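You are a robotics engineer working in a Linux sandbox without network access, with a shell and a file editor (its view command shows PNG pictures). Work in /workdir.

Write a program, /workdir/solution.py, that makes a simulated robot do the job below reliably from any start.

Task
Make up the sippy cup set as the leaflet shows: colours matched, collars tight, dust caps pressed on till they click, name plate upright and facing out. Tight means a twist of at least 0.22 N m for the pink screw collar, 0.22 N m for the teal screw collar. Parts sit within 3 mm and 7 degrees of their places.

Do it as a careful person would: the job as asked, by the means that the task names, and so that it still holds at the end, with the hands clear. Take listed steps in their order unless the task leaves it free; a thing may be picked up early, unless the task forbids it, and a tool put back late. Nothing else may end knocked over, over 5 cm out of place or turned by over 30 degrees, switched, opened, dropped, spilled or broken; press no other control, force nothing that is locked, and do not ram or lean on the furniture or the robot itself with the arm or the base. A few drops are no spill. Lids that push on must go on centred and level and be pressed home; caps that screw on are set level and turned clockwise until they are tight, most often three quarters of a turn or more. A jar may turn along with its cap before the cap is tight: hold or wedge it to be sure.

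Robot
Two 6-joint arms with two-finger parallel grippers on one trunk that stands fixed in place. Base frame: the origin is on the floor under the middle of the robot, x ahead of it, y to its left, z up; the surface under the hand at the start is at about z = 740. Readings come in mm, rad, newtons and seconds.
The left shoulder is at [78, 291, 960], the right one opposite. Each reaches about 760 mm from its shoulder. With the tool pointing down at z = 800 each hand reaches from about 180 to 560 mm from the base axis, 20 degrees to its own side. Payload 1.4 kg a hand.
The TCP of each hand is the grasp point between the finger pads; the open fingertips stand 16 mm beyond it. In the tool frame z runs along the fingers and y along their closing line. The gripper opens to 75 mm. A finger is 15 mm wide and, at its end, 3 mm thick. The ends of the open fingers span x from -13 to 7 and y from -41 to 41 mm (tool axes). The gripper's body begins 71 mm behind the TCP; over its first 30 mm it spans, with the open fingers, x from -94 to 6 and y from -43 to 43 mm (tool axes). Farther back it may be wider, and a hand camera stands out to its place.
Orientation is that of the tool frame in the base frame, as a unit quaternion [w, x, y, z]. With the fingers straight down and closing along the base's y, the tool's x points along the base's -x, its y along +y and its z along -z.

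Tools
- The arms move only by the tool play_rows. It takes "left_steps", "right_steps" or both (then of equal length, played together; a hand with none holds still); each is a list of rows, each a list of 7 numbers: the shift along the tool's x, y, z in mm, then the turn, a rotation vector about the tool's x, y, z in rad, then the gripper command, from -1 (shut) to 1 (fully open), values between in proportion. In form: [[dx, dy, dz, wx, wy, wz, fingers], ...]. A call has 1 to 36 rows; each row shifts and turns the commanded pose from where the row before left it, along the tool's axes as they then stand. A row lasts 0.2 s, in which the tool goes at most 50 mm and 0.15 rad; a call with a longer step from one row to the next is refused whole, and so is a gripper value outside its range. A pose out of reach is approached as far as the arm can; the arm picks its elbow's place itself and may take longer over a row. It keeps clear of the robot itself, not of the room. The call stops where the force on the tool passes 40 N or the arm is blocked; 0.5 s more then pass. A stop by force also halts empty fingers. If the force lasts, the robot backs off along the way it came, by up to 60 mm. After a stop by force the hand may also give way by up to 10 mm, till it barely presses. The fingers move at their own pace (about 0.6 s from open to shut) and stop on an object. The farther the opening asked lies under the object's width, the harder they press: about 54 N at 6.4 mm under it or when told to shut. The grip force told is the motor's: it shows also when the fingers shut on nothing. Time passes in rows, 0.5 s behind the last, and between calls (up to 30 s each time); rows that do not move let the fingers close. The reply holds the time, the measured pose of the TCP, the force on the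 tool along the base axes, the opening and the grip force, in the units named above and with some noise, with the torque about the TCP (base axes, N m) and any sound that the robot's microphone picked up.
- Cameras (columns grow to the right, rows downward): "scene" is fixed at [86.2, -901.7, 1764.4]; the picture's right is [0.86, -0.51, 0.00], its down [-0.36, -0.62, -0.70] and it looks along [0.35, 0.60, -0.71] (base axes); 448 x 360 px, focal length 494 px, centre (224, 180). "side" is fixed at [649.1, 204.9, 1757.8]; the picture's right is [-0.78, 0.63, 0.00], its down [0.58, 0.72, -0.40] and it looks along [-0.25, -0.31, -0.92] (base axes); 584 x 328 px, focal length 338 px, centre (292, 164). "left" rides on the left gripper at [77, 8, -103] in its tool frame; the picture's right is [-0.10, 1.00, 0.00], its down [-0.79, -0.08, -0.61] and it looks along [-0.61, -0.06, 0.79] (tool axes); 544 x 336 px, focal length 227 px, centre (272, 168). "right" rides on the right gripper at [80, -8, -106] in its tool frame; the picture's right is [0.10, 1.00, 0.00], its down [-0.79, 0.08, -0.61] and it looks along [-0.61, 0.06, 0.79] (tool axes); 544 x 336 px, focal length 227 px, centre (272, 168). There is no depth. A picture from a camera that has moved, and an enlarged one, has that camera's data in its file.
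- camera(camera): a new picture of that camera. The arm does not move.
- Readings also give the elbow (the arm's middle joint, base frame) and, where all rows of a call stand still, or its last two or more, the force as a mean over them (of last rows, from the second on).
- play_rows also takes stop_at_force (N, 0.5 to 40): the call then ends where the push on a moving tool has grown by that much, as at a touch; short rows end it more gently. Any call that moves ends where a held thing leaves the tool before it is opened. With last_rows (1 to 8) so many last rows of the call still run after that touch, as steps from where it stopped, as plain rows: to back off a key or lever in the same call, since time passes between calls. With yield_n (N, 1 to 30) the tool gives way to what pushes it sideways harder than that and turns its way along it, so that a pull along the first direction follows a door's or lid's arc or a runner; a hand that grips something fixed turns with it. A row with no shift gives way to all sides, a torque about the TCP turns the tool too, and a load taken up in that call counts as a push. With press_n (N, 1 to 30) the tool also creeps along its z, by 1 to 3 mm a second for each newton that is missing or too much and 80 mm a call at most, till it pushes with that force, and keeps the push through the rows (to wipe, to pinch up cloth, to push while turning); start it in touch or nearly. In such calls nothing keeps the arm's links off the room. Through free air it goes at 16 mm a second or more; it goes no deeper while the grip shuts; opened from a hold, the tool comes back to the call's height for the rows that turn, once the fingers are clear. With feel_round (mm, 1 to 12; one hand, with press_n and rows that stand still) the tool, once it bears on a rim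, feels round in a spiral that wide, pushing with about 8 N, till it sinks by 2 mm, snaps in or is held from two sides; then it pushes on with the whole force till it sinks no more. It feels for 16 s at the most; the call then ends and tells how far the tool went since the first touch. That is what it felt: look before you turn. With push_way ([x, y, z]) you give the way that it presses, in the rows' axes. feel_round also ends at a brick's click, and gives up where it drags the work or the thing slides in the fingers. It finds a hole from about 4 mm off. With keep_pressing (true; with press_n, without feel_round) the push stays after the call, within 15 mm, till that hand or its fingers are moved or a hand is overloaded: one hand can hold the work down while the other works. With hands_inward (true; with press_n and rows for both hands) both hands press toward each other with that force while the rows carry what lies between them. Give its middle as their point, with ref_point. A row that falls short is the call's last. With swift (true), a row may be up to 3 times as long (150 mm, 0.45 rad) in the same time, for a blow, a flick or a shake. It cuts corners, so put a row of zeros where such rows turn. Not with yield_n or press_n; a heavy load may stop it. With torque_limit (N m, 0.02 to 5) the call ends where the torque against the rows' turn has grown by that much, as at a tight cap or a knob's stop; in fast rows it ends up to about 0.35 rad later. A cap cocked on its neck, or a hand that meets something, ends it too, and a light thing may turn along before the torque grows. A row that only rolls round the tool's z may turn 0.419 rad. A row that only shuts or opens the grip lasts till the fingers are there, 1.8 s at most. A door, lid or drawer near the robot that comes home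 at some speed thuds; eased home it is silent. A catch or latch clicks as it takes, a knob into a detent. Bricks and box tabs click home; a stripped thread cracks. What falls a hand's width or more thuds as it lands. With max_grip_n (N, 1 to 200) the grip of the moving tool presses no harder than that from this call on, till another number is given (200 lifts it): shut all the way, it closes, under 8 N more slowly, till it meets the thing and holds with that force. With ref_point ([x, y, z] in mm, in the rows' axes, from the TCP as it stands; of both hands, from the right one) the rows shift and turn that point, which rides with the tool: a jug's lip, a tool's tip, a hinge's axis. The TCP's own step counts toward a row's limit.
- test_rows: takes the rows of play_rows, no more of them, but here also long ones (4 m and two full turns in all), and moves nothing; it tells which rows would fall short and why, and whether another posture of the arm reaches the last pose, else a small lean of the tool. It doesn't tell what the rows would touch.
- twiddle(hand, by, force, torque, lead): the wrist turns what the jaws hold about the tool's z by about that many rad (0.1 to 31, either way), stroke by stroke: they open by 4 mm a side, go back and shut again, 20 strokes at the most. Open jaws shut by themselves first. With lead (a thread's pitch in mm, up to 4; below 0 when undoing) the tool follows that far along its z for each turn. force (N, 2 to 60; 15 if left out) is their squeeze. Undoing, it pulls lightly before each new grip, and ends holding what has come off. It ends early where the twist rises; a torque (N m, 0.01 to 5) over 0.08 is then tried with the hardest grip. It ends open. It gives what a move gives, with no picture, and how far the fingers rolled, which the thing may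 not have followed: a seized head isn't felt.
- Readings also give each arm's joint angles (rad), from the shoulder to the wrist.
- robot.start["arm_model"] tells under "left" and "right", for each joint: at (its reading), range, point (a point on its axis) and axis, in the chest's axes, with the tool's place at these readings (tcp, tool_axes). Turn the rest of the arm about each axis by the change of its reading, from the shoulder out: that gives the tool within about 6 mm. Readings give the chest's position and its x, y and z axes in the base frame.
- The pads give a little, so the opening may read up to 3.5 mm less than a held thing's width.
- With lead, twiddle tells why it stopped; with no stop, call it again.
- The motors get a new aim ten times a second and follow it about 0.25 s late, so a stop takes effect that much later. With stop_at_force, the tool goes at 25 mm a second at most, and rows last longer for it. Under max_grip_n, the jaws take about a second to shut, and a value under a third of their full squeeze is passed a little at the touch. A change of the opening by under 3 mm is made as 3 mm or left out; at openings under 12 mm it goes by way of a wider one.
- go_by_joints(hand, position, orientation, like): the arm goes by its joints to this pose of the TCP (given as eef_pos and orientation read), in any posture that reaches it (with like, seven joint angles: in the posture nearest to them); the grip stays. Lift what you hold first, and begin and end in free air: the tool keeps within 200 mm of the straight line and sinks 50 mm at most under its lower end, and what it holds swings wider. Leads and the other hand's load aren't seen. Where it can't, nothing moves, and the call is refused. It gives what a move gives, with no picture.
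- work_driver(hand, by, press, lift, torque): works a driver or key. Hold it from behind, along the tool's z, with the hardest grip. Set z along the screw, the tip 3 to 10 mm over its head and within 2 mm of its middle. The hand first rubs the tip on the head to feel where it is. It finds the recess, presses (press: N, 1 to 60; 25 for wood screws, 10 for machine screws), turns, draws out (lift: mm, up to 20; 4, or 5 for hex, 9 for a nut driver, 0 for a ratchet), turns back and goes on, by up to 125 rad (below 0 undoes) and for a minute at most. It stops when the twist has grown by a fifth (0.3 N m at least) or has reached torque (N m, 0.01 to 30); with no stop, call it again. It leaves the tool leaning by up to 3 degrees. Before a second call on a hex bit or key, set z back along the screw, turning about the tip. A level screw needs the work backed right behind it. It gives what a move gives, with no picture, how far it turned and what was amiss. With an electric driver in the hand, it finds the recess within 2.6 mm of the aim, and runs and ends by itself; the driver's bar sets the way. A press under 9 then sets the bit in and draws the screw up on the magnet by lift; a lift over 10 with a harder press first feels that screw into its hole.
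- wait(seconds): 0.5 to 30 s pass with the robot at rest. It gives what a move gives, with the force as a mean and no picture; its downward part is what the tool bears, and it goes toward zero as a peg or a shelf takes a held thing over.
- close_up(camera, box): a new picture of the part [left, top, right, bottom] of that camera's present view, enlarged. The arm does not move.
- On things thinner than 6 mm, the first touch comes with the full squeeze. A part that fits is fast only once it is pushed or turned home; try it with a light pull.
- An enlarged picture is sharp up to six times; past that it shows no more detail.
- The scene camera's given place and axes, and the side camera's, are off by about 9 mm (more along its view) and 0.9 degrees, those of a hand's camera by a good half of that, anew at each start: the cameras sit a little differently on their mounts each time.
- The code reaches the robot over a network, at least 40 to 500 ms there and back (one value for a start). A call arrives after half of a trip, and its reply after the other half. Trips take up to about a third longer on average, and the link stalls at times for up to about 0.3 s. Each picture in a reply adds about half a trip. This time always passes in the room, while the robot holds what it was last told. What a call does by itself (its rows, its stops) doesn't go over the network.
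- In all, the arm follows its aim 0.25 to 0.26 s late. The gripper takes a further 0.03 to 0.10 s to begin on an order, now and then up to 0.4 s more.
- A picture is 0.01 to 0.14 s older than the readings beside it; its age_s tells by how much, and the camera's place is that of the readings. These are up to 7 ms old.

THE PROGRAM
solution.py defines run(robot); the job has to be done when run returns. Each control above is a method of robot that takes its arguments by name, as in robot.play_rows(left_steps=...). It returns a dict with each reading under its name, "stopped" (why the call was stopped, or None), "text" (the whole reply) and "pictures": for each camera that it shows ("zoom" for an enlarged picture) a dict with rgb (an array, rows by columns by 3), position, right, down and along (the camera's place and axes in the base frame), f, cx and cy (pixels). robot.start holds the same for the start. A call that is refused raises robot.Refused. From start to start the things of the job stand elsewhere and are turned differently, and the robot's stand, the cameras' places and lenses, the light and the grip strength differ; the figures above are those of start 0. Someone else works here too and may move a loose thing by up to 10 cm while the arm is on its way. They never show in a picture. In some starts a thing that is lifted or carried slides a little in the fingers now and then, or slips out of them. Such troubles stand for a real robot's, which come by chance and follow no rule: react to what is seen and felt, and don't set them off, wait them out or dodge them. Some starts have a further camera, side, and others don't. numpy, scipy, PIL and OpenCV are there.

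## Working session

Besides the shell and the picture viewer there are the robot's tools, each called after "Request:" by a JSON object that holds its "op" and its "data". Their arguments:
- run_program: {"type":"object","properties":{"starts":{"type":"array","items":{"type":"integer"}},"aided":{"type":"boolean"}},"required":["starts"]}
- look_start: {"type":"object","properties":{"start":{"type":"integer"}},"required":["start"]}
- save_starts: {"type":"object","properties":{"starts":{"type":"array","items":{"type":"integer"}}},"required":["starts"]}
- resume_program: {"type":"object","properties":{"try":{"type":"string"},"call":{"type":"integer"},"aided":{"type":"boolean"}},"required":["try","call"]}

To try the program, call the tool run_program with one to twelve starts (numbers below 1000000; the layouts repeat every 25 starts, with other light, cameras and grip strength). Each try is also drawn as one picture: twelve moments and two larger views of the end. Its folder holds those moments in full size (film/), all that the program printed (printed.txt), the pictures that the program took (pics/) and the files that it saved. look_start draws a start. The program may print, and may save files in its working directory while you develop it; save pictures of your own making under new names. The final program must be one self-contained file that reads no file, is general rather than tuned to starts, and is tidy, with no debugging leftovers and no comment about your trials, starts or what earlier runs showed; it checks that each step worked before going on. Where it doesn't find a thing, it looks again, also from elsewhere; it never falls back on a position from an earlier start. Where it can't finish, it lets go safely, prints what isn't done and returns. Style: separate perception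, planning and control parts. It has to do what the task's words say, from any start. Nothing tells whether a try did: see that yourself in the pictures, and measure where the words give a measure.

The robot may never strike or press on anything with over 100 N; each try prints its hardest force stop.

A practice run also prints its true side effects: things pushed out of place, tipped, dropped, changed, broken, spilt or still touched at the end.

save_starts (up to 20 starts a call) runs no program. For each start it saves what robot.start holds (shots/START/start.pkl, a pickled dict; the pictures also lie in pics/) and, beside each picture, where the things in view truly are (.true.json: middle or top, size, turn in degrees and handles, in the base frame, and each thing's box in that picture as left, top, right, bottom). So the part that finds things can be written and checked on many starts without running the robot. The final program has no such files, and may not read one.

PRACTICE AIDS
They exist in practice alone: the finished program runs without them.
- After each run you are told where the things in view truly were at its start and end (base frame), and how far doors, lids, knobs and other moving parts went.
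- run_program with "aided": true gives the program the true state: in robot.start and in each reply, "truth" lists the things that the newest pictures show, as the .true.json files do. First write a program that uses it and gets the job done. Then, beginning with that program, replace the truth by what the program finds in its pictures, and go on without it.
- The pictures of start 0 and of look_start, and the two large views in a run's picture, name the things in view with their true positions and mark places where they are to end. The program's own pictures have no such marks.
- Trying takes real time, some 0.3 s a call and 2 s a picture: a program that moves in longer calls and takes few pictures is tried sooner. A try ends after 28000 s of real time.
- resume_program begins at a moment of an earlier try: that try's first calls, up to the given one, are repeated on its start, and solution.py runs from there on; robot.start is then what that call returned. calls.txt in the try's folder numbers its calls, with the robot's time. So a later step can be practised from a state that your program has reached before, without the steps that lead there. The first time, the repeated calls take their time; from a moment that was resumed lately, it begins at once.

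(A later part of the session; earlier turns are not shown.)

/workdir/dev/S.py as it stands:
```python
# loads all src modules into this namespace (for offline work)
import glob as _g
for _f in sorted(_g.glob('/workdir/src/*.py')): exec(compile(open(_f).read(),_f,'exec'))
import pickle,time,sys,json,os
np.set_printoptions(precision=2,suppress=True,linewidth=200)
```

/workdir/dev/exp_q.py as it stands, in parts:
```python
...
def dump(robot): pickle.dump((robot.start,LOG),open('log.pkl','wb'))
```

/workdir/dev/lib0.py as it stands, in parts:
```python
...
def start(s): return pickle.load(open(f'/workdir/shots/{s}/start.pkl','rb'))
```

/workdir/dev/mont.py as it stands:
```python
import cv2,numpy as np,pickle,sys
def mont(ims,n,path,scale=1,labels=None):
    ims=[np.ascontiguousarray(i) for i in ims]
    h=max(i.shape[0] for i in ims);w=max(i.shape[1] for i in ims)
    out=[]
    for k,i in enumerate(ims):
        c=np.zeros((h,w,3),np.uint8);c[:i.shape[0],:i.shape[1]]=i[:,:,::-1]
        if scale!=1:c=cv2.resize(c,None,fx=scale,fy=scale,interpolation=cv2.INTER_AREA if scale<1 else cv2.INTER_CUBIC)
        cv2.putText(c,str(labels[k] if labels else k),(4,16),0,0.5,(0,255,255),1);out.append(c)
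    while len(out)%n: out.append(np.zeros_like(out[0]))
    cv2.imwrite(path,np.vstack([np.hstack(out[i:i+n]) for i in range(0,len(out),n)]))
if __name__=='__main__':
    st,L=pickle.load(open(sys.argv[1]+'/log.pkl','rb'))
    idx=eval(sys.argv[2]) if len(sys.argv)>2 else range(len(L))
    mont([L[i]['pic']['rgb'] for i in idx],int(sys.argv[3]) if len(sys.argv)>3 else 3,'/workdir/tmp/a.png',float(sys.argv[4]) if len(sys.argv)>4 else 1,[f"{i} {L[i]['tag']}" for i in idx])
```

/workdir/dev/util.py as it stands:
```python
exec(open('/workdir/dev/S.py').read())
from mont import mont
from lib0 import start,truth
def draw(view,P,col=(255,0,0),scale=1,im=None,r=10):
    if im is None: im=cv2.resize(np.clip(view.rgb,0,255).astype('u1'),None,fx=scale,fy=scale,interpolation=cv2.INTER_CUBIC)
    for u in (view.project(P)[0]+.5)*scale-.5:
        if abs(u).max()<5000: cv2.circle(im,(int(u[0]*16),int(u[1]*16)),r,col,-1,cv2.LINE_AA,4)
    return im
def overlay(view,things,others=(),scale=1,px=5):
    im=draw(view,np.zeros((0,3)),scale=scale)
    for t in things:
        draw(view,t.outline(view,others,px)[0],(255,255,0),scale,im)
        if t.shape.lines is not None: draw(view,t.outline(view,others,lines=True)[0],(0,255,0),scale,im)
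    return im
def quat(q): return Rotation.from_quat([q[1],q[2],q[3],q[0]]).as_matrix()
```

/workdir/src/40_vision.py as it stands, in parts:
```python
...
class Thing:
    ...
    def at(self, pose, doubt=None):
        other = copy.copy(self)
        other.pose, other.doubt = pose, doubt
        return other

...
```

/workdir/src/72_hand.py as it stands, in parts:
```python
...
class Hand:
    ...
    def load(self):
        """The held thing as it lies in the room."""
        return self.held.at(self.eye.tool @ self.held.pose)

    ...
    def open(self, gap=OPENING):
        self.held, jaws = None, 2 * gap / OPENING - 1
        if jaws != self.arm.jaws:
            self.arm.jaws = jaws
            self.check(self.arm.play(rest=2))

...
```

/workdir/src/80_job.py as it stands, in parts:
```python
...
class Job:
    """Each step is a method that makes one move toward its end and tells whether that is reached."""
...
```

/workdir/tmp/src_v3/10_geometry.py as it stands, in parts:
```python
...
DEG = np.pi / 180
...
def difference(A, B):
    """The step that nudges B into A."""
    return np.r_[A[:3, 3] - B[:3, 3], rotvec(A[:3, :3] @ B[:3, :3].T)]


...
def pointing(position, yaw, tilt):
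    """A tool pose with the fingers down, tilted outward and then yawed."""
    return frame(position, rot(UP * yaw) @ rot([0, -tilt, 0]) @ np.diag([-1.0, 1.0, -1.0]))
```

```bash
cd /workdir && cat src/80_job.py src/90_run.py; cat dev/x_dbg.py dev/build.py dev/ev.sh dev/lg.sh dev/ed.py
```

```text
# ======================================================================
# The job.
# ======================================================================

# Where each hand looks from: x, y to its own side, z, yaw to its own side and outward tilt in degrees.
LOOKOUTS = [(305, 250, 980, 0, 0), (305, 430, 980, 10, 0), (305, 70, 980, -10, 3),
            (440, 250, 975, 0, 25), (430, 70, 975, -10, 25), (440, 420, 975, 5, 25)]
MOST_MOVES, MOST_MISHAPS = 24, 5


class Job:
    """Each step is a method that makes one move toward its end and tells whether that is reached."""

    def __init__(self, robot):
        self.scene = Scene()
        self.hands = {side: Hand(robot, side, self.scene) for side in ("left", "right")}
        self.planners = {side: hand.planner for side, hand in self.hands.items()}
        self.threads, self.clicks = {}, {}

    def use(self, side):
        """Gives a hand, with the other one out of its way."""
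        for hand in self.hands.values():
            if hand.side != side:
                hand.park()
        return self.hands[side]

    def choose(self, plan, what):
        """The hand for which a planning function gives the least cost, and what it planned."""
        plans = {side: plan(planner) for side, planner in self.planners.items()}
        side = min(plans, key=lambda s: plans[s][0] + 2 * self.hands[s].parked)
        if np.isinf(plans[side][0]):
            raise Mishap(f"no hand can {what}")
        return self.use(side), plans[side][1]

    # ---- taking stock

    def shoot(self, hand, swerve=0):
        """Pictures of a hand's side of the table, each with the arm's reading."""
        hand.open()
        shots = []
        for x, y, z, yaw, tilt in LOOKOUTS:
            tool = pointing((x, hand.sign * y - 1.5 * swerve, z), (hand.sign * yaw + swerve) * DEG, tilt * DEG)
            if np.isfinite(hand.planner.strain(tool[None], slack=1.0)[0]):
                hand.travel(tool, within=25)
                shots.append((hand.eye.picture(), hand.arm.reading))
        return shots

    def overviews(self, swerve):
        return [hand.eye.overview(*shot) for hand in map(self.use, self.hands) for shot in self.shoot(hand, swerve)]

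    def first_views(self):
        """Looks the table over with both hands, and learns the cameras, the board's place and the clutter."""
        shots = []
        for hand in map(self.use, self.hands):
            own = self.shoot(hand)
            hand.eye.adapt([picture for picture, _ in own])
            shots += [(hand.eye, picture, reading) for picture, reading in own]
        self.scene.put(Thing("board", "board", guess_board([eye.view(picture) for eye, picture, _ in shots])))
        views = [eye.overview(picture, reading) for eye, picture, reading in shots]
        self.scene.clutter = Clutter(views)
        return views

    def survey(self):
        """Finds all the loose things. Where a part is missing, it looks from other sides as well."""
        views = self.overviews(0) if "board" in self.scene.things else self.first_views()
        self.scene.take_stock(views)
        for swerve in (35, -35):
            if any(thing.kind != "block" for thing in self.scene.missing()):
                views += self.overviews(swerve)
                self.scene.take_stock(views)

    def part(self, name):
        if name not in self.scene.things:
            raise Mishap(f"the {name} is not to be seen")
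        return self.scene.things[name]

    def inspect(self, thing, steps=(), axis=None):
        hand, viewpoint = self.choose(lambda planner: planner.viewpoint(thing, axis), f"look at the {thing.name}")
        hand.inspect(thing, viewpoint, steps)

    # ---- steps

    def seat(self, kind, colour):
        """What a part goes on, and its pose in the frame of that."""
        self.scene.carry_riders()
        if kind == "plate":
            return self.part("stand"), frame((0, SLOT_Y, SLOT_FLOOR))
        if kind == "cup":
            return self.part("stand"), frame((*WELLS[colour], WELL_FLOOR))
        anchor, height = SEATS[kind]
        return self.part(f"{colour} {anchor}"), frame(UP * height)

    def place(self, kind, colour):
        """Brings a part to its seat, by way of other places and the other hand if need be."""
        thing = self.part(f"{colour} {kind}".strip())
        if thing.name in self.scene.riders:
            return True
        anchor, seat = self.seat(kind, colour)
        if not sits(thing, anchor.pose @ seat):
            move = plan_move(thing, anchor.pose @ seat, self.scene, self.planners)
            if move is None:
                raise Mishap(f"no hand can bring the {thing.name} to its place")
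            hand = self.use(move.side)
            hand.take(thing, move.grasp)
            if not move.final:
                self.put_by(hand, move.pose)
                return False
            thing = hand.set_down(anchor, seat)
            if kind != "plate" and hand.eye.look(thing, steps=ASKEW) and sits(thing, anchor.pose @ seat):
                return self.mount(thing, colour)
        self.inspect(thing, ASKEW, thing.pose[:3, 1] if kind == "plate" else None)
        return sits(thing, anchor.pose @ seat) and self.mount(thing, colour)

    def mount(self, thing, colour):
        anchor, seat = self.seat(thing.kind, colour)
        spin = heading(thing.pose) - heading(anchor.pose) if thing.kind == "ring" else 0
        self.scene.mount(thing, turned(anchor.pose @ seat, UP * spin))
        return True

    def put_by(self, hand, pose):
        anchor = support(pose, self.scene)
        thing = hand.set_down(anchor, inv(anchor.pose) @ pose)
        hand.look(thing, ASKEW)
        self.scene.put(stood(thing, self.scene.others(thing)))

    def screw_on(self, colour):
        name = f"{colour} collar"
        if name not in self.scene.riders:
            self.threads[colour] = Thread()
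        if not self.place("collar", colour):
            return False
        collar, cup, thread = self.part(name), self.part(f"{colour} cup"), self.threads[colour]
        hand, (grasp, angle) = self.choose(lambda planner: planner.turn(collar, -STROKE), f"turn the {name}")
        screw(hand, collar, grasp, -angle, thread)
        hand.look(collar)
        height = (collar.pose - cup.pose)[2, 3]
        self.scene.mount(collar, shifted(cup.pose, UP * height))
        if thread.tight and height > COLLAR_DOWN + 3:
            thread.twists.clear()
        return thread.tight

    def square_ring(self, colour):
        """Turns a ring until its handles run along the stand."""
        ring = self.part(f"{colour} ring")
        self.inspect(ring, SPUN)
        angle = wrap(heading(self.part("stand").pose) - heading(ring.pose), np.pi)
        cup, seat = self.seat("ring", colour)
        self.scene.mount(ring, turned(cup.pose @ seat, -UP * angle))
        if abs(angle) < 3 * DEG:
            return True
        hand, (grasp, angle) = self.choose(lambda planner: planner.turn(ring, angle), f"turn the {ring.name}")
        swivel(hand, ring, grasp, angle)
        self.scene.mount(ring, turned(ring.pose, UP * angle))
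        return False

    def cap_on(self, colour):
        name = f"{colour} cap"
        self.clicks.setdefault(colour, self.clicks_heard())
        if not self.place("cap", colour):
            return False
        cap = self.part(name)
        if self.clicks_heard() == self.clicks[colour]:
            hand, poke = self.choose(lambda planner: planner.best(cap, POKES), f"press the {name}")
            press_on(hand, cap, poke)
        if self.clicks_heard() == self.clicks[colour]:
            del self.scene.riders[name]
            raise Mishap(f"the {name} did not click")
        return True

    def clicks_heard(self):
        return sum(hand.arm.clicks for hand in self.hands.values())

    # ---- carrying the steps out

    def free_hands(self):
        """Sets down whatever is held and backs both hands off."""
        for hand in self.hands.values():
            if hand.held:
                with contextlib.suppress(Mishap):
                    hand.rise(hand.handling.lift)
            if hand.held:
                stations = sorted(way_stations(hand.load, self.scene), key=lambda pose: hand.best_hold(pose)[0])
                for pose in stations[:2] + [hand.source]:
                    with contextlib.suppress(Mishap):
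                        if hand.held:
                            self.put_by(hand, pose)
            with contextlib.suppress(Mishap):
                if hand.held:
                    hand.abandon()
                hand.withdraw()

    def achieve(self, step, *args):
        """Repeats a step until it is done, taking stock after each mishap. Tells whether it got done."""
        mishaps, unsure = 0, "board" not in self.scene.things
        for _ in range(MOST_MOVES):
            try:
                if unsure:
                    self.survey()
                unsure = False
                if step(*args):
                    return True
            except Mishap as mishap:
                print(f"Taking stock: {mishap}.")
                self.free_hands()
                mishaps, unsure = mishaps + 1, True
                if mishaps == MOST_MISHAPS:
                    break
        return False

    def make_up(self):
        """Does the leaflet's steps in their order. Gives those that are not done."""
        stages = [("put the {} cup into its well", functools.partial(self.place, "cup"), COLOURS),
                  ("put on the {} handle ring", functools.partial(self.place, "ring"), COLOURS),
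                  ("put a spout on the {} cup", functools.partial(self.place, "spout"), COLOURS),
                  ("screw the {} collar tight", self.screw_on, COLOURS),
                  ("turn the {} handles along the stand", self.square_ring, COLOURS),
                  ("put the name plate into its slot", functools.partial(self.place, "plate"), [""]),
                  ("press on the {} dust cap", self.cap_on, COLOURS),
                  ("leave the {} handles along the stand", self.square_ring, COLOURS)]
        undone, stuck = [], set()
        for words, step, colours in stages:
            for colour in colours:
                if colour in stuck or not self.achieve(step, colour):
                    undone.append(words.format(colour))
                    if step != self.square_ring:
                        stuck.add(colour)
        return undone

    def clear_off(self):
        self.free_hands()
        for hand in self.hands.values():
            with contextlib.suppress(Mishap):
                hand.park()
def run(robot):
    job = Job(robot)
    try:
        undone = job.make_up()
    finally:
        job.clear_off()
    print("Not done: " + "; ".join(undone) + "." if undone else "The sippy cup set is made up.")
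import pickle,time,traceback,os,sys
np.set_printoptions(precision=1,suppress=True,linewidth=200,legacy="1.25")
LOGF=open('log.txt','w');PICS=[];CALLS=[0];TRUTH={};Q={}
def log(*a): print('[%d]'%CALLS[0],*a,file=LOGF,flush=True)
class Spy:
    def __init__(s,r): s.r=r;s.start=r.start;s.Refused=r.Refused
    def __getattr__(s,n):
        f=getattr(s.r,n)
        def g(**k):
            CALLS[0]+=1;o=f(**k)
            for t in o.get('truth') or []: TRUTH[t['name']+(str(round(t['centre'][1]/60)) if 'spout' in t['name'] or 'block' in t['name'] else '')]=t
            if n not in('camera','close_up'):
                sd='left' if 'left_steps' in k else 'right';Q['clock']=o['clock']
                extra=[l for l in o['text'].split('\n') if l and not l.startswith(('clock','left_','right_','chest','truth','left joints','right joints'))]
                log('   ',n,sd[0],len(k.get(sd+'_steps',[])),{a:b for a,b in k.items() if 'steps' not in a} or '',np.array(o[sd+'_eef_pos']),'F',np.array(o[sd+'_contact_force']),'M',o[sd+'_moment'],'gap',o[sd+'_finger_gap'],o[sd+'_grip_force'],o['stopped'] or '',' '.join(extra)[:400])
            return o
        return g
def _draw(im,view,P,col):
    for u in view.project(P)[0]:
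        if abs(u).max()<5000: cv2.circle(im,(int(u[0]*16),int(u[1]*16)),14,col,-1,cv2.LINE_AA,4)
def snap(view,things,others,label):
    im=np.clip(view.rgb,0,255).astype('u1')
    for t,c in zip(things,((255,255,0),(255,0,0),(0,255,0),(0,255,0))):
        if t: _draw(im,view,t.outline(view,others,9)[0],c)
    cv2.putText(im,'%d %s'%(CALLS[0],label),(4,16),0,.5,(0,255,255),1);os.makedirs('dbg',exist_ok=True);cv2.imwrite('dbg/%04d.jpg'%CALLS[0],im[:,:,::-1])
def D(A,B): return difference(A,B)*[1,1,1,57.3,57.3,57.3]
def pack(v): return (cv2.imencode('.png',np.clip(v.rgb,0,255).astype('u1'))[1],v.f,v.centre,v.pose)
def things_of(sc): return [(t.name,t.kind,t.pose,t.doubt,t.colour) for t in sc.others()]
_track=track
def track(thing,steps,views,*a):
    p=thing.pose;r=_track(thing,steps,views,*a);Q['stand' if len(views)==1 else 'target']=(round(r[0],2),D(thing.pose,p));return r
_th=track_held
def track_held(*a):
    r=_th(*a);Q['held']=round(r[0],2);return r
_cu=Eye.close_up
def close_up(self,view,P):
    z=_cu(self,view,P);Q['views']=[z,view];return z
Eye.close_up=close_up
_look=Eye.look
def look(self,target=None,held=None,steps=(),spot=None):
    t0=self.tool;p0=target and target.pose;h0=held and held.pose;before=things_of(self.scene)
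    for k in('stand','target','held'): Q.pop(k,None)
    ok=_look(self,target,held,steps,spot);views=Q['views'];load=held and held.at(self.tool@held.pose)
    s=Q.get('stand');t=Q.get('target')
    log('look',self.arm.side[0],'' if ok else 'FAIL','dtool',D(self.tool,t0)[:3],*(('|',target.name,t[0],t[1],target.pose[:3,3]) if t else ()),*(('| stand',s[0],s[1][[0,1,5]]) if s else ()),*(('| held',Q['held'],D(held.pose,h0)) if held else ()))
    snap(views[0],[target,load],self.scene.others()+([load] if load else []),'%s %s'%(target and target.name,t and t[0]))
    PICS.append(dict(call=CALLS[0],views=[pack(v) for v in views],mount=self.calibration.mount,gap=self.arm.gap,target=target and target.name,held=held and (held.name,held.kind,held.pose,held.colour,h0,held.doubt),things=things_of(self.scene),before=before,p0=p0))
    return ok
Eye.look=look
def _wrap(cls,name,fmt):
    f=cls[name] if isinstance(cls,dict) else getattr(cls,name)
    def g(*a,**k):
        log('>',name,fmt(*a))
        try: return f(*a,**k)
        except Mishap as e: log('! ',name,e);raise
    if isinstance(cls,dict): cls[name]=g
    else: setattr(cls,name,g)
_wrap(Hand,'approach',lambda s,t,g:(s.side,t.name,g.family,t.pose[:3,3],round(lean(t.pose)/DEG)))
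_wrap(Hand,'line_up',lambda s,a,seat,h,w:(h,w))
_wrap(Hand,'lower',lambda s,a,seat,h,*f:(h,f,'miss',D(shifted(a.pose@seat,UP*h),s.load.pose)))
_wrap(Hand,'set_down',lambda s,a,seat:(a.name,(a.pose@seat)[:3,3]))
_wrap(Hand,'withdraw',lambda s:s.side if s.grasp else '-')
_wrap(Hand,'travel',lambda s,T,*a:(s.side,T[:3,3]))
_wrap(Job,'survey',lambda s:'')
_wrap(Job,'inspect',lambda s,t,*a:t.name)
_wrap(globals(),'screw',lambda h,c,g,a,t:(c.name,g.family,round(a/DEG),round(t.angle/DEG)))
_wrap(globals(),'swivel',lambda h,c,g,a:(c.name,g.family,round(a/DEG)))
_wrap(globals(),'press_on',lambda h,c,g:(c.name,g.family))
_note=Thread.note
def note(self,step,twist):
    _note(self,step,twist);log('twist',round(self.angle/DEG),'%.2f'%twist,'run %.2f'%np.median(self.running),'snug'*bool(self.snug),'TIGHT'*bool(self.tight))
Thread.note=note
_sits=sits
def sits(t,p):
    r=_sits(t,p)
    if length((t.pose-p)[:3,3])<40: log('sits',t.name,r,D(t.pose,p))
    return r
_find=Scene.find
def find(self,thing,views):
    was=self.things.get(thing.name);was=was and was.pose;_find(self,thing,views);t=self.things.get(thing.name)
    if was is None or t is None or length((was-t.pose)[:3,3])>3: log('find',thing.name,t and t.pose[:3,3],t and round(lean(t.pose)/DEG),'was',None if was is None else was[:3,3])
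Scene.find=find
_stock=Scene.take_stock
def take_stock(self,views):
    pickle.dump(([(*pack(v),v.mount) for v in views],things_of(self),self.riders,self.clutter.outside),open('survey_%d.pkl'%CALLS[0],'wb'));_stock(self,views)
Scene.take_stock=take_stock
_ach=Job.achieve
def achieve(self,step,*a):
    nm=(step.args[0] if hasattr(step,'args') else step.__name__)+' '+a[0]
    if SKIP:
        if SKIP[0]==nm: SKIP.pop()
        return True
    log('STEP',nm);r=_ach(self,step,*a);log('DONE' if r else 'FAILED',nm,'clock',Q.get('clock'));save_state(self,nm);return r
Job.achieve=achieve;SKIP=[]
_fh=Job.free_hands
def free_hands(self):
    e=sys.exc_info()[1]
    if e: log('MISHAP',e)
    _fh(self)
Job.free_hands=free_hands
def save_state(job,tag):
    S=dict(things=things_of(job.scene),riders=job.scene.riders,clutter=job.scene.clutter.outside,call=CALLS[0],hands={},tag=tag)
    for s,h in job.hands.items():
        c=h.eye.calibration;S['hands'][s]=dict(balance=h.eye.balance,told=c.told_mount,mount=c.mount,sights=c.sights,solver=c.solver,weights=getattr(c,'weights',None),fix=h.eye.fix,aim=h.arm.aim,sag=h.arm.sag,jaws=h.arm.jaws,parked=h.parked)
    pickle.dump(S,open('state_%d.pkl'%CALLS[0],'wb'))
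def restore(job,S):
    job.scene.things={a[0]:Thing(*a) for a in S['things']};job.scene.clutter.outside=S['clutter'];job.scene.riders=S['riders']
    for s,h in job.hands.items():
        d=S['hands'][s];c=h.eye.calibration;h.eye.balance=d['balance'];c.told_mount=d['told'];c.mount=d['mount'];c.sights=d['sights'];c.solver=d['solver'];c.weights=d['weights'];h.eye.fix=d['fix'];h.arm.aim=d['aim'];h.arm.jaws=d['jaws'];h.arm.sag=d['sag'];h.parked=d['parked']
def load_state(robot,run,call):
    S=pickle.load(open(f'/workdir/runs/{run}/state_{call}.pkl','rb'));now=robot.start;robot.start=st=pickle.load(open(f'/workdir/runs/{run}/start.pkl','rb'));job=Job(robot);robot.start=now
    pickle.dump(st,open('start.pkl','wb'));restore(job,S);CALLS[0]=S['call'];SKIP.append(S['tag']);o=robot.wait(seconds=0.5)
    for h in job.hands.values(): h.arm.note(o)
    return job
_run=run
def main(robot): _run(robot)
def resume(robot,run,call):
    job=load_state(robot,run,call);print(job.make_up());job.clear_off()
def run(robot):
    robot=Spy(robot);t0=time.time()
    if 'arm_model' in robot.start: pickle.dump(robot.start,open('start.pkl','wb'))
    try: main(robot)
    except Exception: log(traceback.format_exc());print(traceback.format_exc()[-600:])
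    pickle.dump(PICS,open('looks.pkl','wb'));log('T',time.time()-t0,'cpu',time.process_time())
def tr(n):
    t=TRUTH.get(n);return t and (t['centre'],t['yaw'],t['tilt'])
import glob,sys
def source(upto=99,extra=()):
    fs=[f for f in sorted(glob.glob('/workdir/src/*.py')) if int(f.split('/')[-1][:2])<=upto]
    return '\n\n\n'.join(open(f).read().strip('\n') for f in fs+list(extra))+'\n'
if __name__=='__main__':
    upto=int(sys.argv[1]) if len(sys.argv)>1 else 99
    s=source(upto,sys.argv[2:]); compile(s,'solution.py','exec'); open('/workdir/solution.py','w').write(s); print(len(s.split('\n')),'lines')
#!/bin/bash
# ev.sh RUNNO : events of all starts of a run
for d in /workdir/runs/$1*; do echo "== $(basename $d)"; grep -E '^\[[0-9]+\] (DONE|FAILED|MISHAP|look.*FAIL|sits.*False|T |! .*stopped)' $d/log.txt | sed 's/  */ /g; s/ clock.*//' | awk '{ if ($2=="DONE") printf "%s%s.%s ", $1, substr($3,1,4), substr($4,1,1); else printf "\n   %s\n", substr($0,1,'${W:-150}') }' | grep -v '^$'; done
#!/bin/bash
# lg.sh run from to [noplay]
f=$(ls -d /workdir/runs/$1*|head -1)/log.txt
awk -v a=$2 -v b=$3 '{ if (match($0,/^\[[0-9]+\]/)) n=substr($0,2,RLENGTH-2)+0; if (n>=a && n<=b) print }' $f | ( [ -n "$4" ] && grep -v -E 'play_rows [lr] [0-9]+  \[.*[0-9] +$' || cat ) | sed 's/array//g; s/np.float64//g; s/  */ /g; s/play_rows //; s/stops so far.*//; s/\[ /[/g; s/\. / /g; s/[(),]//g' | cut -c1-${W:-220}
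def sub(f,a,b,n=1):
    p='/workdir/src/'+f if '/' not in f else f;s=open(p).read();assert s.count(a)>=1,(f,a);assert n==0 or s.count(a)==n,(f,a,s.count(a));open(p,'w').write(s.replace(a,b))
```

```bash
cd /workdir && W=420 dev/lg.sh 022_start7 1285 1312 | head -50; cat dev/t_plan.py; cat dev/t_find3.py; cat dev/lib0.py dev/lk.py
```

```text
[1285] r 17 [355.7 -365.5 842.1] F [2.2 -0.9 0.2] M [0.06 0.06 0.05] gap 22.9 0.0 
[1286] r 2 [358.1 -369.7 840.7] F [-5.6 0.6 0.5] M [-0.04 -0.02 0.05] gap 22.9 0.0 
[1288] look r dtool [1 0.5 -0.2] | plate 0.29 [-3.1 0.1 0.1 -1.1 3 -1.7] [369.3 -392.4 743.3]
[1289] r 4 [361.2 -379.6 805.9] F [-4.1 0.7 1.3] M [0.03 0.07 0.06] gap 22.9 0.0 
[1290] r 2 [361.3 -382 806.1] F [1.2 0.5 0.2] M [0.03 0.01 -0.05] gap 22.9 0.0 
[1292] look r dtool [2.5 0.2 0.8] | plate 0.28 [6.8 1.8 -3.2 6 2.1 1.8] [376.1 -390.6 740.2]
[1293] r 3 [369.8 -391.6 789.4] F [-3.4 0.6 1.5] M [-0.01 -0.01 -0.04] gap 22.9 0.1 
[1294] r 2 [369.7 -389.8 789.1] F [-3.6 1.1 1.7] M [-0.05 0.0 -0.03] gap 22.9 0.0 
[1295] r 3 {'max_grip_n': 35} [370.3 -389.2 788.9] F [0 0.5 -0.6] M [-0.02 0.01 -0.03] gap 0.0 12.4 
[1295] MISHAP the fingers missed the plate
[1295] > withdraw -
[1295] > withdraw right
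[1296] r 2 [370.2 -389.3 788.9] F [0.2 -1 0.1] M [-0.02 -0.03 0.02] gap 22.9 0.1 
[1297] r 5 [373.4 -376.9 836.5] F [0.8 -0.9 -2.5] M [0.01 0.0 0.0] gap 22.9 0.0 
[1297] FAILED plate clock 1845.8
[1297] STEP cap_on teal
[1297] > approach 'right' 'teal cap' 3 28 0 0 [307.5 -360.2 740 ] 0
[1298] r 2 [373.2 -376.6 836.7] F [2.6 -0.9 -0.7] M [0.04 -0.01 0.01] gap 67.9 0.0 
[1298] > travel 'right' [277.5 -371  813.4]
[1299] r 22 [259.9 -362.8 816.2] F [3.9 -1.8 -0.9] M [0.06 0.03 -0.01] gap 67.9 0.0 
[1301] look r dtool [-0.4 2.7 -1.9] | teal cap 0.48 [1.2 -0.8 -0 -0 0 1.3] [308.8 -361 740 ]
[1302] r 5 [261.7 -363.1 813.3] F [-1.3 0.5 3.1] M [0.0 0.09 -0.04] gap 67.9 0.0 right hand out of reach approached as far as the arm can: row 1 row 1: the arm would meet the robot's body; short by 6.0 mm and 0.0 rad
[1303] r 4 [261.8 -363.1 813 ] F [-1.5 0.8 1.7] M [0.01 0.06 -0.05] gap 67.9 0.1 right hand out of reach approached as far as the arm can: row 1 row 1: the arm would meet the robot's body; short by 14.0 mm and 0.0 rad
[1304] r 4 [261.8 -363.1 812.9] F [-1.7 0.9 1.5] M [0.02 0.07 -0.04] gap 67.9 0.2 right hand out of reach approached as far as the arm can: row 1 row 1: the arm would meet the robot's body; short by 13.0 mm and 0.0 rad
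[1305] r 4 [261.7 -363.1 812.9] F [-0.9 0.8 2.1] M [-0.05 0.03 -0.01] gap 67.9 0.1 right hand out of reach approached as far as the arm can: row 1 row 1: the arm would meet the robot's body; short by 14.0 mm and 0.0 rad
[1306] r 4 [261.7 -363.1 812.9] F [-0.2 -0.5 0.8] M [0.0 0.05 0.0] gap 67.9 0.0 right hand out of reach approached as far as the arm can: row 1 row 1: the arm would meet the robot's body; short by 14.0 mm and 0.0 rad
[1307] r 4 [261.7 -363.1 812.9] F [-1 -0.2 1.9] M [-0.02 0.01 0.02] gap 67.9 0.0 right hand out of reach approached as far as the arm can: row 1 row 1: the arm would meet the robot's body; short by 13.0 mm and 0.0 rad
[1308] r 4 [261.7 -363.1 812.9] F [-0.7 0.8 1.8] M [0.0 0.05 -0.02] gap 67.9 0.0 right hand out of reach approached as far as the arm can: row 1 row 1: the arm would meet the robot's body; short by 12.0 mm and 0.0 rad
[1308] ! approach the right arm falls short
[1308] MISHAP the right arm falls short
[1308] > withdraw -
[1308] > withdraw right
[1309] r 6 [237.6 -369.5 863.8] F [0.1 0.5 -2.2] M [-0.05 0.0 -0.04] gap 67.9 0.1 
[1310] r 2 [236.5 -373.1 863.7] F [-1 1.6 -1.6] M [-0.01 0.03 -0.05] gap 67.9 0.0 
[1310] > survey 
[1310] > travel 'right' [230. -430. 1000.]
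[1311] r 10 [220.5 -430 1001.4] F [-1.1 2.4 -2.4] M [0.02 -0.03 0.0] gap 67.9 0.1 
[1311] > travel 'left' [305. 250. 980.]
[1312] l 10 [281.9 253.6 979.6] F [-2 1.1 -1.1] M [-0.04 0.06 -0.11] gap 74.9 0.1 
from t_h import *
st=start(0);chest=frame(st['chest position'],np.array(st['chest axes']).T)
def world(n):
    views,board=cached(n);sc=Scene();sc.clutter=Clutter(views)
    sc.things={a[0]:Thing(*a) for a in pickle.load(open('/workdir/tmp/world_%d.pkl'%n,'rb'))}
    if 'plate' not in sc.things: sc.put(Thing('plate','plate',board.pose@frame(HOLDER_AT),colour='purple'))
    return sc
def dry(sc):
    PL={s:Planner(Linkage(st['arm_model'][s],chest),sc) for s in('left','right')};S=sc.things['stand'].pose;o='';t0=time.time()
    for nm in ['teal cup','pink cup','teal ring','pink ring','teal spout','pink spout','teal collar','pink collar','plate','teal cap','pink cap']:
        if nm not in sc.things: o+=' | %s MISSING'%nm;continue
        t=sc.things[nm];k=t.kind
        g=S@frame((0,SLOT_Y,SLOT_FLOOR)) if k=='plate' else S@frame((*WELLS[nm[:4]],WELL_FLOOR+{'cup':0,'ring':40.5,'spout':104.3,'collar':105.5,'cap':116}[k]))
        o+=' | '+nm[0]+nm[5:8]+' '
        for i in range(4):
            m=plan_move(t,g,sc,PL)
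            if m is None: o+='NONE';break
            f=m.grasp.family;o+=m.side[0]+str(f[1])+('s%d'%f[2] if f[2] else '')+('R' if f[3] else '')+('' if m.final else ',');t.pose=m.pose
            if m.final: break
        t.pose=g
        if k=='collar':
            c,(gr,a)=PL['right'].turn(t,-STROKE);o+=' T%.0f/%s c%.0f'%(-a/DEG,gr and gr.family[1],c);t.pose=shifted(g,-5.5*UP)
            r=sc.things.get(nm[:4]+' ring')
            if r:
                p=r.pose;w=[]
                for a in(-85,-45,-10,45,85):
                    r.pose=turned(p,-UP*a*DEG);c,(gr,b)=PL['right'].turn(r,a*DEG);w.append('%.0f'%(b/DEG))
                r.pose=p;o+=' R'+'/'.join(w)+' v%.0f'%PL['right'].viewpoint(r)[0]
        if k=='cap': c,gr=PL['right'].best(t,POKES);o+=' P%s c%.0f'%(gr.family[1],c)
        if k=='plate': o+=' v%.0f'%PL['right'].viewpoint(t,t.pose[:3,1])[0]
    return o+' T%.0f'%(time.time()-t0)
if __name__=='__main__':
    for n in NS[int(sys.argv[1])::2]: print(n,dry(world(n)),flush=True)
from t_h import *
NM={'stand':'stand','block':'block','cup':'sippy cup','ring':'ring','spout':'spout','collar':'collar','cap':'dust cap','plate':'plate'}
def compare(sc,n):
    T=truth(n%25);b=[t['centre'] for t in T if 'board' in t['name']] or [[493,-125]]
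    W=level_frame(*b[0][:2],749,-90*DEG)@inv(sc.things['board'].pose);o=''
    for th in kit():
        k,c=th.kind,th.colour
        if th.name not in sc.things: o+=f' | {th.name} NONE';continue
        t=sc.things[th.name];m=apply(W,apply(t.pose,[0,0,27]) if k=='ring' else t.middle)
        e=min(((length(m-x['centre']),x.get('tilt',0)) for x in T if NM[k] in x['name'] and 'leaf' not in x['name'] and (c[-4:] not in('pink','teal') or c[-4:] in x['name'])),default=(-1,0))
        if e[0]>3 or abs(lean(t.pose)/DEG-e[1])>5: o+=f' | {th.name} e{e[0]:.0f} t{lean(t.pose)/DEG:.0f}/{e[1]}'
    return o+' plate %s'%(round(heading(sc.things['plate'].pose)/DEG) if 'plate' in sc.things else None)
if __name__=='__main__':
  for n in NS[int(sys.argv[1])::2]:
    views,board=cached(n);t0=time.time();sc=Scene();sc.put(board);sc.clutter=Clutter(views);sc.take_stock(views)
    print(n,compare(sc,n),'T%.0f'%(time.time()-t0),flush=True)
    pickle.dump([(t.name,t.kind,t.pose,t.doubt,t.colour) for t in sc.others()],open('/workdir/tmp/world_%d.pkl'%n,'wb'))
import json,pickle,glob,numpy as np,cv2
def truth(s):
    T={}
    for f in glob.glob(f'/workdir/shots/{s}/pics/*.true.json'):
        for t in json.load(open(f))['things']:
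            T[(t['name'],tuple(t.get('centre',t.get('top',()))))]=t
    return sorted(T.values(),key=lambda t:t['name'])
def start(s): return pickle.load(open(f'/workdir/shots/{s}/start.pkl','rb'))
from util import *
def looks(run):
    return {l['call']:l for l in pickle.load(open(sorted(_g.glob(f'/workdir/runs/{run}*'))[0]+'/looks.pkl','rb'))}
import glob as _g
def unpack(l):
    V=[]
    for png,f,c,pose in l['views']:
        v=View(dict(rgb=cv2.imdecode(png,1),f=f,cx=c[0]+.5,cy=c[1]+.5),pose);v.block_gripper(l['mount'],l['gap']);V.append(v)
    return V,{a[0]:Thing(*a) for a in l['things']}
```

```bash
cd /workdir && dev/ev.sh 022; grep -l "meet the r" runs/*/log.txt; grep -h -o "out of reach.\{0,200\}" runs/*/log.txt | sed 's/[0-9.]\+/N/g' | sort | uniq -c | sort -rn | head
```

```text
== 022_start0
   [30] look r FAIL dtool [4.2 2.5 0.6] | teal cup 0.09 [0. 0. 0. 0. 0. 0.] [497.4 -19.9 749. ]
   [30] MISHAP the teal cup is not where it should be
[111]cup.t [146]cup.p [195]ring.t [244]ring.p [352]spou.t [446]spou.p 
   [498] sits teal collar False [ 1.8 0.7 4.2 -0.1 -0.2 -0.2]
   [523] sits teal collar False [ 1. -0.1 3.9 0.3 -1.2 0.3]
[720]scre.t [971]scre.p [1023]squa.t [1060]squa.p [1112]plat. [1182]cap_.t [1254]cap_.p [1258]squa.t [1261]squa.p 
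   [1262] T 2781.7445068359375 cpu 215.446521538
== 022_start1
   [30] ! approach the right arm was stopped: stopped in row 7 (right hand): the force on the tool passed its limit at 40 N (the readings are from after 
   [30] MISHAP the right arm was stopped: stopped in row 7 (right hand): the force on the tool passed its limit at 40 N (the readings are from after the 
[154]cup.t [192]cup.p [254]ring.t 
   [342] sits pink ring False [-10.3 -6.1 15.9 -8.5 13.5 -2.4]
[376]ring.p [456]spou.t [504]spou.p 
   [558] sits teal collar False [-0.9 -1.2 3.7 -0. -0.1 -0.2]
[757]scre.t [979]scre.p [1002]squa.t [1022]squa.p [1076]plat. [1173]cap_.t [1254]cap_.p [1258]squa.t [1261]squa.p 
   [1262] T 3460.1871349811554 cpu 219.60134469
== 022_start18
[72]cup.t 
   [115] sits pink cup False [ 3.5 5.8 0.6 4.1 -2.7 -0.1]
[118]cup.p [165]ring.t [205]ring.p [301]spou.t [377]spou.p 
   [428] sits teal collar False [ 0.3 -0. 4. 0.3 -0.5 -0.2]
   [445] sits teal collar False [ 1.3 -0.3 3.9 -0.7 -1.1 0.1]
[632]scre.t [827]scre.p [852]squa.t [870]squa.p [927]plat. [995]cap_.t [1048]cap_.p [1052]squa.t [1055]squa.p 
   [1056] T 2454.941392183304 cpu 178.709836382
== 022_start7
[78]cup.t [117]cup.p [175]ring.t 
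   [277] sits pink ring False [ 3.6 2. 0.4 2.8 -4.1 -0. ]
[302]ring.p [386]spou.t [480]spou.p [704]scre.t [941]scre.p [958]squa.t [979]squa.p 
   [1061] sits plate False [ 0.4 5.4 7.1 9.5 -0.7 -0.3]
   [1061] sits plate False [ 0.4 5.4 7.1 9.5 -0.7 -0.3]
   [1108] sits plate False [-0.1 2.6 3.5 0.3 0.2 -0.1]
   [1134] MISHAP the plate lies differently
   [1177] MISHAP the fingers missed the plate
   [1217] MISHAP the fingers missed the plate
   [1254] MISHAP the plate lies differently
   [1295] MISHAP the fingers missed the plate
   [1297] FAILED plate
   [1308] MISHAP the right arm falls short
   [1356] MISHAP the right arm falls short
   [1405] MISHAP the right arm falls short
   [1456] MISHAP the right arm falls short
   [1508] MISHAP the right arm falls short
   [1512] FAILED cap_on teal
   [1526] look r FAIL dtool [-0.1 -0.2 -1.1] | pink cap 0.07 [0. 0. 0. 0. 0. 0.] [471.5 76.5 749. ]
   [1526] MISHAP the pink cap is not where it should be
[1644]cap_.p [1671]squa.p 
   [1673] T 3712.766396999359 cpu 274.417997676
== 022_start8
[67]cup.t [110]cup.p [160]ring.t [206]ring.p [248]spou.t 
   [292] sits pink spout False [-2.6 -0.3 4. -0.3 2.4 0.4]
[326]spou.p [515]scre.t [701]scre.p [721]squa.t [740]squa.p 
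   [756] MISHAP the right arm has no free way
   [817] MISHAP the plate lies differently
   [859] MISHAP the right arm has no free way
   [943] MISHAP the right arm has no free way
   [1008] MISHAP the right arm has no free way
   [1032] FAILED plate
[1093]cap_.t [1159]cap_.p [1163]squa.t [1166]squa.p 
   [1167] T 2617.8988988399506 cpu 216.058192979
runs/022_start7/log.txt
     35 out of reach, approached as far as the arm can: row N (row N: the arm would meet the robot's body; short by N mm and N rad)
      4 out of reach, approached as far as the arm can: row N (row N: the arm is stretched; short by N mm and N rad)
      3 out of reach, approached as far as the arm can: row N (row N: joint N at its end (N is at the shoulder); short by N mm and N rad)
      1 out of reach, approached as far as the arm can: row N (row N: the arm can't take that pose from this posture; short by N mm and N rad)
```

```bash
cd /workdir && ls runs/022_start7 | head -30; ls runs/022_start7/film; grep -n "meet the robot" runs/022_start7/log.txt | awk '{print $1,$5,$6,$7,$8}' | cut -c1-80 | head -40 | awk 'NR%4==1'; python3 - <<'E'
import pickle,numpy as np
s=pickle.load(open('/workdir/shots/0/start.pkl','rb'))
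for k in ('at','range','point','axis','tcp'): print(k,np.round(s['arm_model']['right'][k],2).tolist())
E
```

```text
calls.txt
dbg
film
film.png
log.txt
looks.pkl
pics
printed.txt
solution.py
start.pkl
state_117.pkl
state_1297.pkl
state_1512.pkl
state_1644.pkl
state_1671.pkl
state_175.pkl
state_302.pkl
state_386.pkl
state_480.pkl
state_704.pkl
state_78.pkl
state_941.pkl
state_958.pkl
state_979.pkl
survey_1163.pkl
survey_1206.pkl
survey_1246.pkl
survey_1283.pkl
survey_1343.pkl
survey_1391.pkl
00_0s.png
01_79s.png
02_135s.png
03_239s.png
04_381s.png
05_586s.png
06_844s.png
07_1040s.png
08_1282s.png
09_1666s.png
10_2056s.png
11_2478s.png
1575:[1302] [ 261.7 -363.1 813.3]
1579:[1306] [ 261.7 -363.1 812.9]
1633:[1351] [ 263.8 -365.7 814.7]
1637:[1355] [ 263.7 -365.6 814.6]
1692:[1401] [ 262.7 -366.9 813.6]
1696:[1405] [ 262.6 -366.8 813.5]
1753:[1453] [ 265.3 -366.2 813.6]
1811:[1502] [ 265.2 -364.4 814.9]
1815:[1506] [ 265. -364.3 814.7]
at [0.49, 0.18, 0.0, 1.58, 1.38, 1.57, 0.48]
range [[-2.58, 3.02], [-1.54, 2.06], [0.0, 0.0], [0.03, 3.05], [-1.54, 1.54], [0.03, 3.11], [-2.06, 2.06]]
point [[60.0, -300.0, -40.9], [77.7, -290.6, 0.0], [77.7, -290.6, 0.0], [118.9, -268.9, 259.9], [341.7, -151.4, 273.2], [376.8, -132.9, 199.4], [341.9, -151.1, 163.9]]
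axis [[0.0, 0.0, 1.0], [-0.47, 0.88, 0.0], [0.0, 0.0, 0.0], [-0.47, 0.88, 0.0], [-0.47, 0.88, 0.0], [-0.88, -0.47, -0.0], [0.0, 0.01, -1.0]]
tcp [297.9, -150.4, 32.9]
```

View /workdir/start0/pics/000_scene.png

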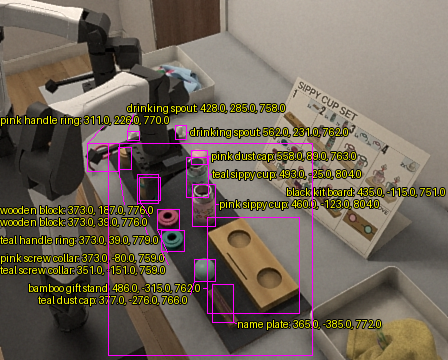

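```bash
cd /workdir && cat > dev/x_5.py <<'E'
def main(robot):
    job=Job(robot);out=[]
    for side in('right',):
        h=job.hands[side];A=h.arm.reading
        for y in(-120,-200,-260,-320,-380,-440,-520):
          for z in(760,820,900):
            for yaw,tilt in((0,0),(0,28),(0,50),(-45,28),(45,28),(-80,10),(80,10),(0,-20),(-40,0),(40,0)):
                b=np.arctan2(y+300,330-60)
                P=[pointing((400,y,z+40),yaw*DEG,tilt*DEG),pointing((400,y,z),yaw*DEG,tilt*DEG),pointing((130,y,z),yaw*DEG,tilt*DEG)]
                rows=[];at=A
                for p in P:
                    d=difference(p,at);rows.append([*map(float,d[:3]@at[:3,:3]),*map(float,d[3:]@at[:3,:3]),1.0]);at=p
                try: t=robot.r.test_rows(**{side+'_steps':rows})['text']
                except Exception as e: t='EXC '+str(e)
                out.append((y,z,yaw,tilt,t))
    pickle.dump(out,open('test.pkl','wb'));print(out[0],out[11])
E
python3 dev/build.py 99 dev/x_dbg.py dev/x_5.py
```

```text
2508 lines
```

Request:
{"op": "run_program", "data": {"starts": [0]}}

```text
start 0: the program ran to its end; ended at 28 s after 210 calls; force stops 0; side effects: none; picture: runs/023_start0/film.png
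truly, at the start (base frame, mm): bamboo gift stand middle [486.0, -315.0, 762.0], turned -90.0 degrees; pink sippy cup middle [460.0, -123.0, 804.0], turned -122.0 degrees; pink handle ring middle [311.0, 226.0, 770.0], turned 11.0 degrees; drinking spout middle [428.0, 285.0, 758.0], turned 126.0 degrees; teal sippy cup middle [493.0, -25.0, 804.0], turned -90.0 degrees; teal handle ring middle [373.0, 39.0, 779.0], turned -90.0 degrees; drinking spout middle [562.0, 231.0, 762.0], turned -21.0 degrees; name plate middle [365.0, -385.0, 772.0], turned -90.0 degrees; pink screw collar middle [373.0, -80.0, 759.0], turned 90.0 degrees; pink dust cap middle [558.0, 89.0, 763.0], turned 143.0 degrees; teal screw collar middle [351.0, -151.0, 759.0], turned 4.0 degrees; teal dust cap middle [377.0, -276.0, 766.0], turned 78.0 degrees; wooden block middle [373.0, 187.0, 776.0], turned -90.0 degrees; wooden block middle [373.0, 39.0, 776.0], turned -90.0 degrees; black kit board middle [435.0, -115.0, 751.0], turned -90.0 degrees
truly, at the end (base frame, mm): bamboo gift stand middle [486.0, -315.0, 762.0], turned -90.0 degrees; pink sippy cup middle [460.0, -123.0, 804.0], turned -122.0 degrees; pink handle ring middle [311.0, 226.0, 770.0], turned 11.0 degrees; drinking spout middle [428.0, 285.0, 758.0], turned 126.0 degrees; teal sippy cup middle [493.0, -25.0, 804.0], turned -90.0 degrees; teal handle ring middle [373.0, 39.0, 779.0], turned -90.0 degrees; drinking spout middle [562.0, 231.0, 762.0], turned -21.0 degrees; name plate middle [365.0, -385.0, 772.0], turned -90.0 degrees; pink screw collar middle [373.0, -80.0, 759.0], turned 90.0 degrees; pink dust cap middle [558.0, 89.0, 763.0], turned 143.0 degrees; teal screw collar middle [351.0, -151.0, 759.0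], turned 4.0 degrees; teal dust cap middle [377.0, -276.0, 766.0], turned 78.0 degrees; wooden block middle [373.0, 187.0, 776.0], turned -90.0 degrees; wooden block middle [373.0, 39.0, 776.0], turned -90.0 degrees; black kit board middle [435.0, -115.0, 751.0], turned -90.0 degrees
(-120, 760, 0, 0, "right hand would fall short: row 3 (row 3: the arm would meet the robot's body; short by 41.0 mm and 0.0 rad; no clear posture reaches the last pose from here)") (-120, 820, 0, 28, "right hand would fall short: row 3 (row 3: the arm would meet the robot's body; short by 62.0 mm and 0.0 rad; no clear posture reaches the last pose from here)")
```

```bash
cd /workdir && cat dev/util.py | head -20; cat dev/t_h.py; python3 - <<'E'
import pickle,re
o=pickle.load(open('/workdir/runs/023_start0/test.pkl','rb'))
import collections
rows=collections.OrderedDict()
for y,z,yaw,tilt,t in o:
    m=re.search(r'row 3: ([^;]*); short by ([0-9.]+)',t)
    if 'row 1' in t or 'row 2' in t: v=' r12'
    elif m: v='%3d%s'%(130+float(m.group(2)),'B' if 'body' in m.group(1) else 'j' if 'joint' in m.group(1) else 'p' if 'posture' in m.group(1) else '?')
    else: v='  ok'
    rows.setdefault((y,z),[]).append(v)
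print('           ',[(a[2],a[3]) for a in o[:10]])
for k,v in rows.items(): print(k,'  '.join(v))
print(set(re.sub(r'[0-9.]+','N',t) for *_,t in o))
E
```

```text
exec(open('/workdir/dev/S.py').read())
from mont import mont
from lib0 import start,truth
def draw(view,P,col=(255,0,0),scale=1,im=None,r=10):
    if im is None: im=cv2.resize(np.clip(view.rgb,0,255).astype('u1'),None,fx=scale,fy=scale,interpolation=cv2.INTER_CUBIC)
    for u in (view.project(P)[0]+.5)*scale-.5:
        if abs(u).max()<5000: cv2.circle(im,(int(u[0]*16),int(u[1]*16)),r,col,-1,cv2.LINE_AA,4)
    return im
def overlay(view,things,others=(),scale=1,px=5):
    im=draw(view,np.zeros((0,3)),scale=scale)
    for t in things:
        draw(view,t.outline(view,others,px)[0],(255,255,0),scale,im)
        if t.shape.lines is not None: draw(view,t.outline(view,others,lines=True)[0],(0,255,0),scale,im)
    return im
def quat(q): return Rotation.from_quat([q[1],q[2],q[3],q[0]]).as_matrix()
from util import *
def cached(n):
    V,B=pickle.load(open('/workdir/tmp/prep_%s.pkl'%n,'rb'));views=[]
    for rgb,f,c,pose,mount in V:
        v=View(dict(rgb=rgb.astype('f4'),f=f,cx=c[0]+.5,cy=c[1]+.5),pose);v.block_gripper(mount,75);views.append(v)
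    return views,Thing('board','board',B)
NS=[1,8,9,15,103,104,105,107,114,118,122]
if __name__=='__main__':
    ims=[]
    for n in (1,9,114,107):
        views,board=cached(n)
        P=np.stack(np.meshgrid(np.arange(150,800,3.0),np.arange(-700,700,3.0),[745.],indexing='ij'),-1)[:,:,0]
        S=[]
        for v in views:
            uv,d=v.project(P);c=v.sample(v.rgb,uv);c[~(v.shows(P)&(d<600))]=np.nan;S.append(c)
        ims.append(np.nan_to_num(np.nanmedian(S,0)).clip(0,255).astype('u1')[::-1,::-1])
        votes=sum(v.shows(P)*(v.project(P)[1]<520)*v.sample(v.tint('white'),v.project(P+[0,0,7])[0]) for v in views)/(.6+sum(v.shows(P)*(v.project(P)[1]<520) for v in views))
        ims.append(np.dstack([votes*255]*3).astype('u1')[::-1,::-1])
    mont(ims,2,'/workdir/tmp/a.png',1.5)
            [(0, 0), (0, 28), (0, 50), (-45, 28), (45, 28), (-80, 10), (80, 10), (0, -20), (-40, 0), (40, 0)]
(-120, 760) 171B  313B  301B  282B  268B  271j  229B  158B  207B  209B
(-120, 820) 171B  192B  324B  224B  224B  271j  224B  175B  205B  205B
(-120, 900)   ok    ok    ok  161j  176B  271j    ok   r12    ok    ok
(-200, 760) 192B  313B  301B  282B  268B  229B  229B  158B  207B  209B
(-200, 820) 171B  240B  324B  224B  224B  224B  224B  175B  205B  205B
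(-200, 900)   ok  150B  155B  137B  227B  173j  133B   r12  147B  177B
(-260, 760) 204B  313B  311j  282B  268B  229B  229B  158B  207B  209B
(-260, 820) 221B  251B  324B  224B  224B  224B  224B  177B  205B  205B
(-260, 900) 201B  272B  272B  195B  192B  188B  185B   r12  173B  179B
(-320, 760) 206B  312B  317j  282B  268B  229B  229B  159B  208B  209B
(-320, 820) 223B  252B  324B  226B  224B  224B  224B  179B  205B  205B
(-320, 900) 210B  274B  271B  196B  197B  194B  193B   r12  179B  170B
(-380, 760) 190B  311B  302B  282B  233B  229B  229B  159B  209B  210B
(-380, 820) 171B  238B  324B  226B  224B  224B  224B  176B  206B  205B
(-380, 900)   ok  157B  168B  244B  166B  137B  179B   r12  188B  164B
(-440, 760) 171B  206B  252B  282B  233B  229B  227B  161B  169B  208B
(-440, 820) 169B  192B  216B  217B  224B  216B  221j  175B  144B  204B
(-440, 900)   ok    ok    ok  224B  146j  145B  217j   r12    ok    ok
(-520, 760)   ok    ok    ok  280B  178j  204B  322j    ok    ok  162B
(-520, 820)   ok    ok    ok    ok  178j    ok  322j   r12    ok    ok
(-520, 900)   ok    ok    ok    ok  176j    ok  322j   r12    ok    ok
{"right hand would fall short: row N (row N: the arm would meet the robot's body; short by N mm and N rad; no clear posture reaches the last pose from here; it does with the tool turned by [N, N, -N] rad about the base axes)", 'right hand would fall short: row N, N, N (row N: joint N at its end (N is at the shoulder); short by N mm and N rad; no clear posture reaches the last pose from here; it does with the tool turned by [-N, N, N] rad about the base axes)', "right hand would fall short: row N (row N: the arm would meet the robot's body; short by N mm and N rad; no clear posture reaches the last pose from here)", 'every row is in reach', "right hand would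 fall short: row N (row N: the arm would meet the robot's body; short by N mm and N rad; no clear posture reaches the last pose from here; it does with the tool turned by [-N, N, N] rad about the base axes)", 'right hand would fall short: row N (row N: joint N at its end (N is at the shoulder); short by N mm and N rad; another posture of the arm reaches the last pose)', 'right hand would fall short: row N (row N: joint N at its end (N is at the shoulder); short by N mm and N rad; no clear posture reaches the last pose from here; it does with the tool turned by [N, N, -N] rad about the base axes)', 'right hand would fall short: row N, N (row N: joint N at its end (N is at the shoulder); short by N mm and N rad; another posture of the arm reaches the last pose)', 'right hand would fall short: row N, N, N (row N: joint N at its end (N is at the shoulder); short by N mm and N rad; no clear posture reaches the last pose from here; it does with the tool turned by [N, N, -N] rad about the base axes)', "right hand would fall short: row N (row N: the arm would meet the robot's body; short by N mm and N rad; no clear posture reaches the last pose from here; it does with the tool turned by [-N, -N, -N] rad about the base axes)", "right hand would fall short: row N (row N: the arm would meet the robot's body; short by N mm and N rad; no clear posture reaches the last pose from here; it does with the tool turned by [-N, -N, N] rad about the base axes)", 'right hand would fall short: row N, N, N (row N: joint N at its end (N is at the shoulder); short by N mm and N rad; another posture of the arm reaches the last pose)', "right hand would fall short: row N (row N: the arm would meet the robot's body; short by N mm and N rad; another posture of the arm reaches the last pose)", 'right hand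 would fall short: row N (row N: joint N at its end (N is at the shoulder); short by N mm and N rad; no clear posture reaches the last pose from here; it does with the tool turned by [-N, N, N] rad about the base axes)', "right hand would fall short: row N (row N: the arm would meet the robot's body; short by N mm and N rad; no clear posture reaches the last pose from here; it does with the tool turned by [-N, N, -N] rad about the base axes)", 'right hand would fall short: row N (row N: joint N at its end (N is at the shoulder); short by N mm and N rad; no clear posture reaches the last pose from here)', "right hand would fall short: row N (row N: the arm would meet the robot's body; short by N mm and N rad; no clear posture reaches the last pose from here; it does with the tool turned by [N, N, N] rad about the base axes)", "right hand would fall short: row N (row N: the arm would meet the robot's body; short by N mm and N rad; no clear posture reaches the last pose from here; it does with the tool turned by [N, -N, N] rad about the base axes)", 'right hand would fall short: row N (row N: joint N at its end (N is at the shoulder); short by N mm and N rad; no clear posture reaches the last pose from here; it does with the tool turned by [-N, N, -N] rad about the base axes)'}
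```

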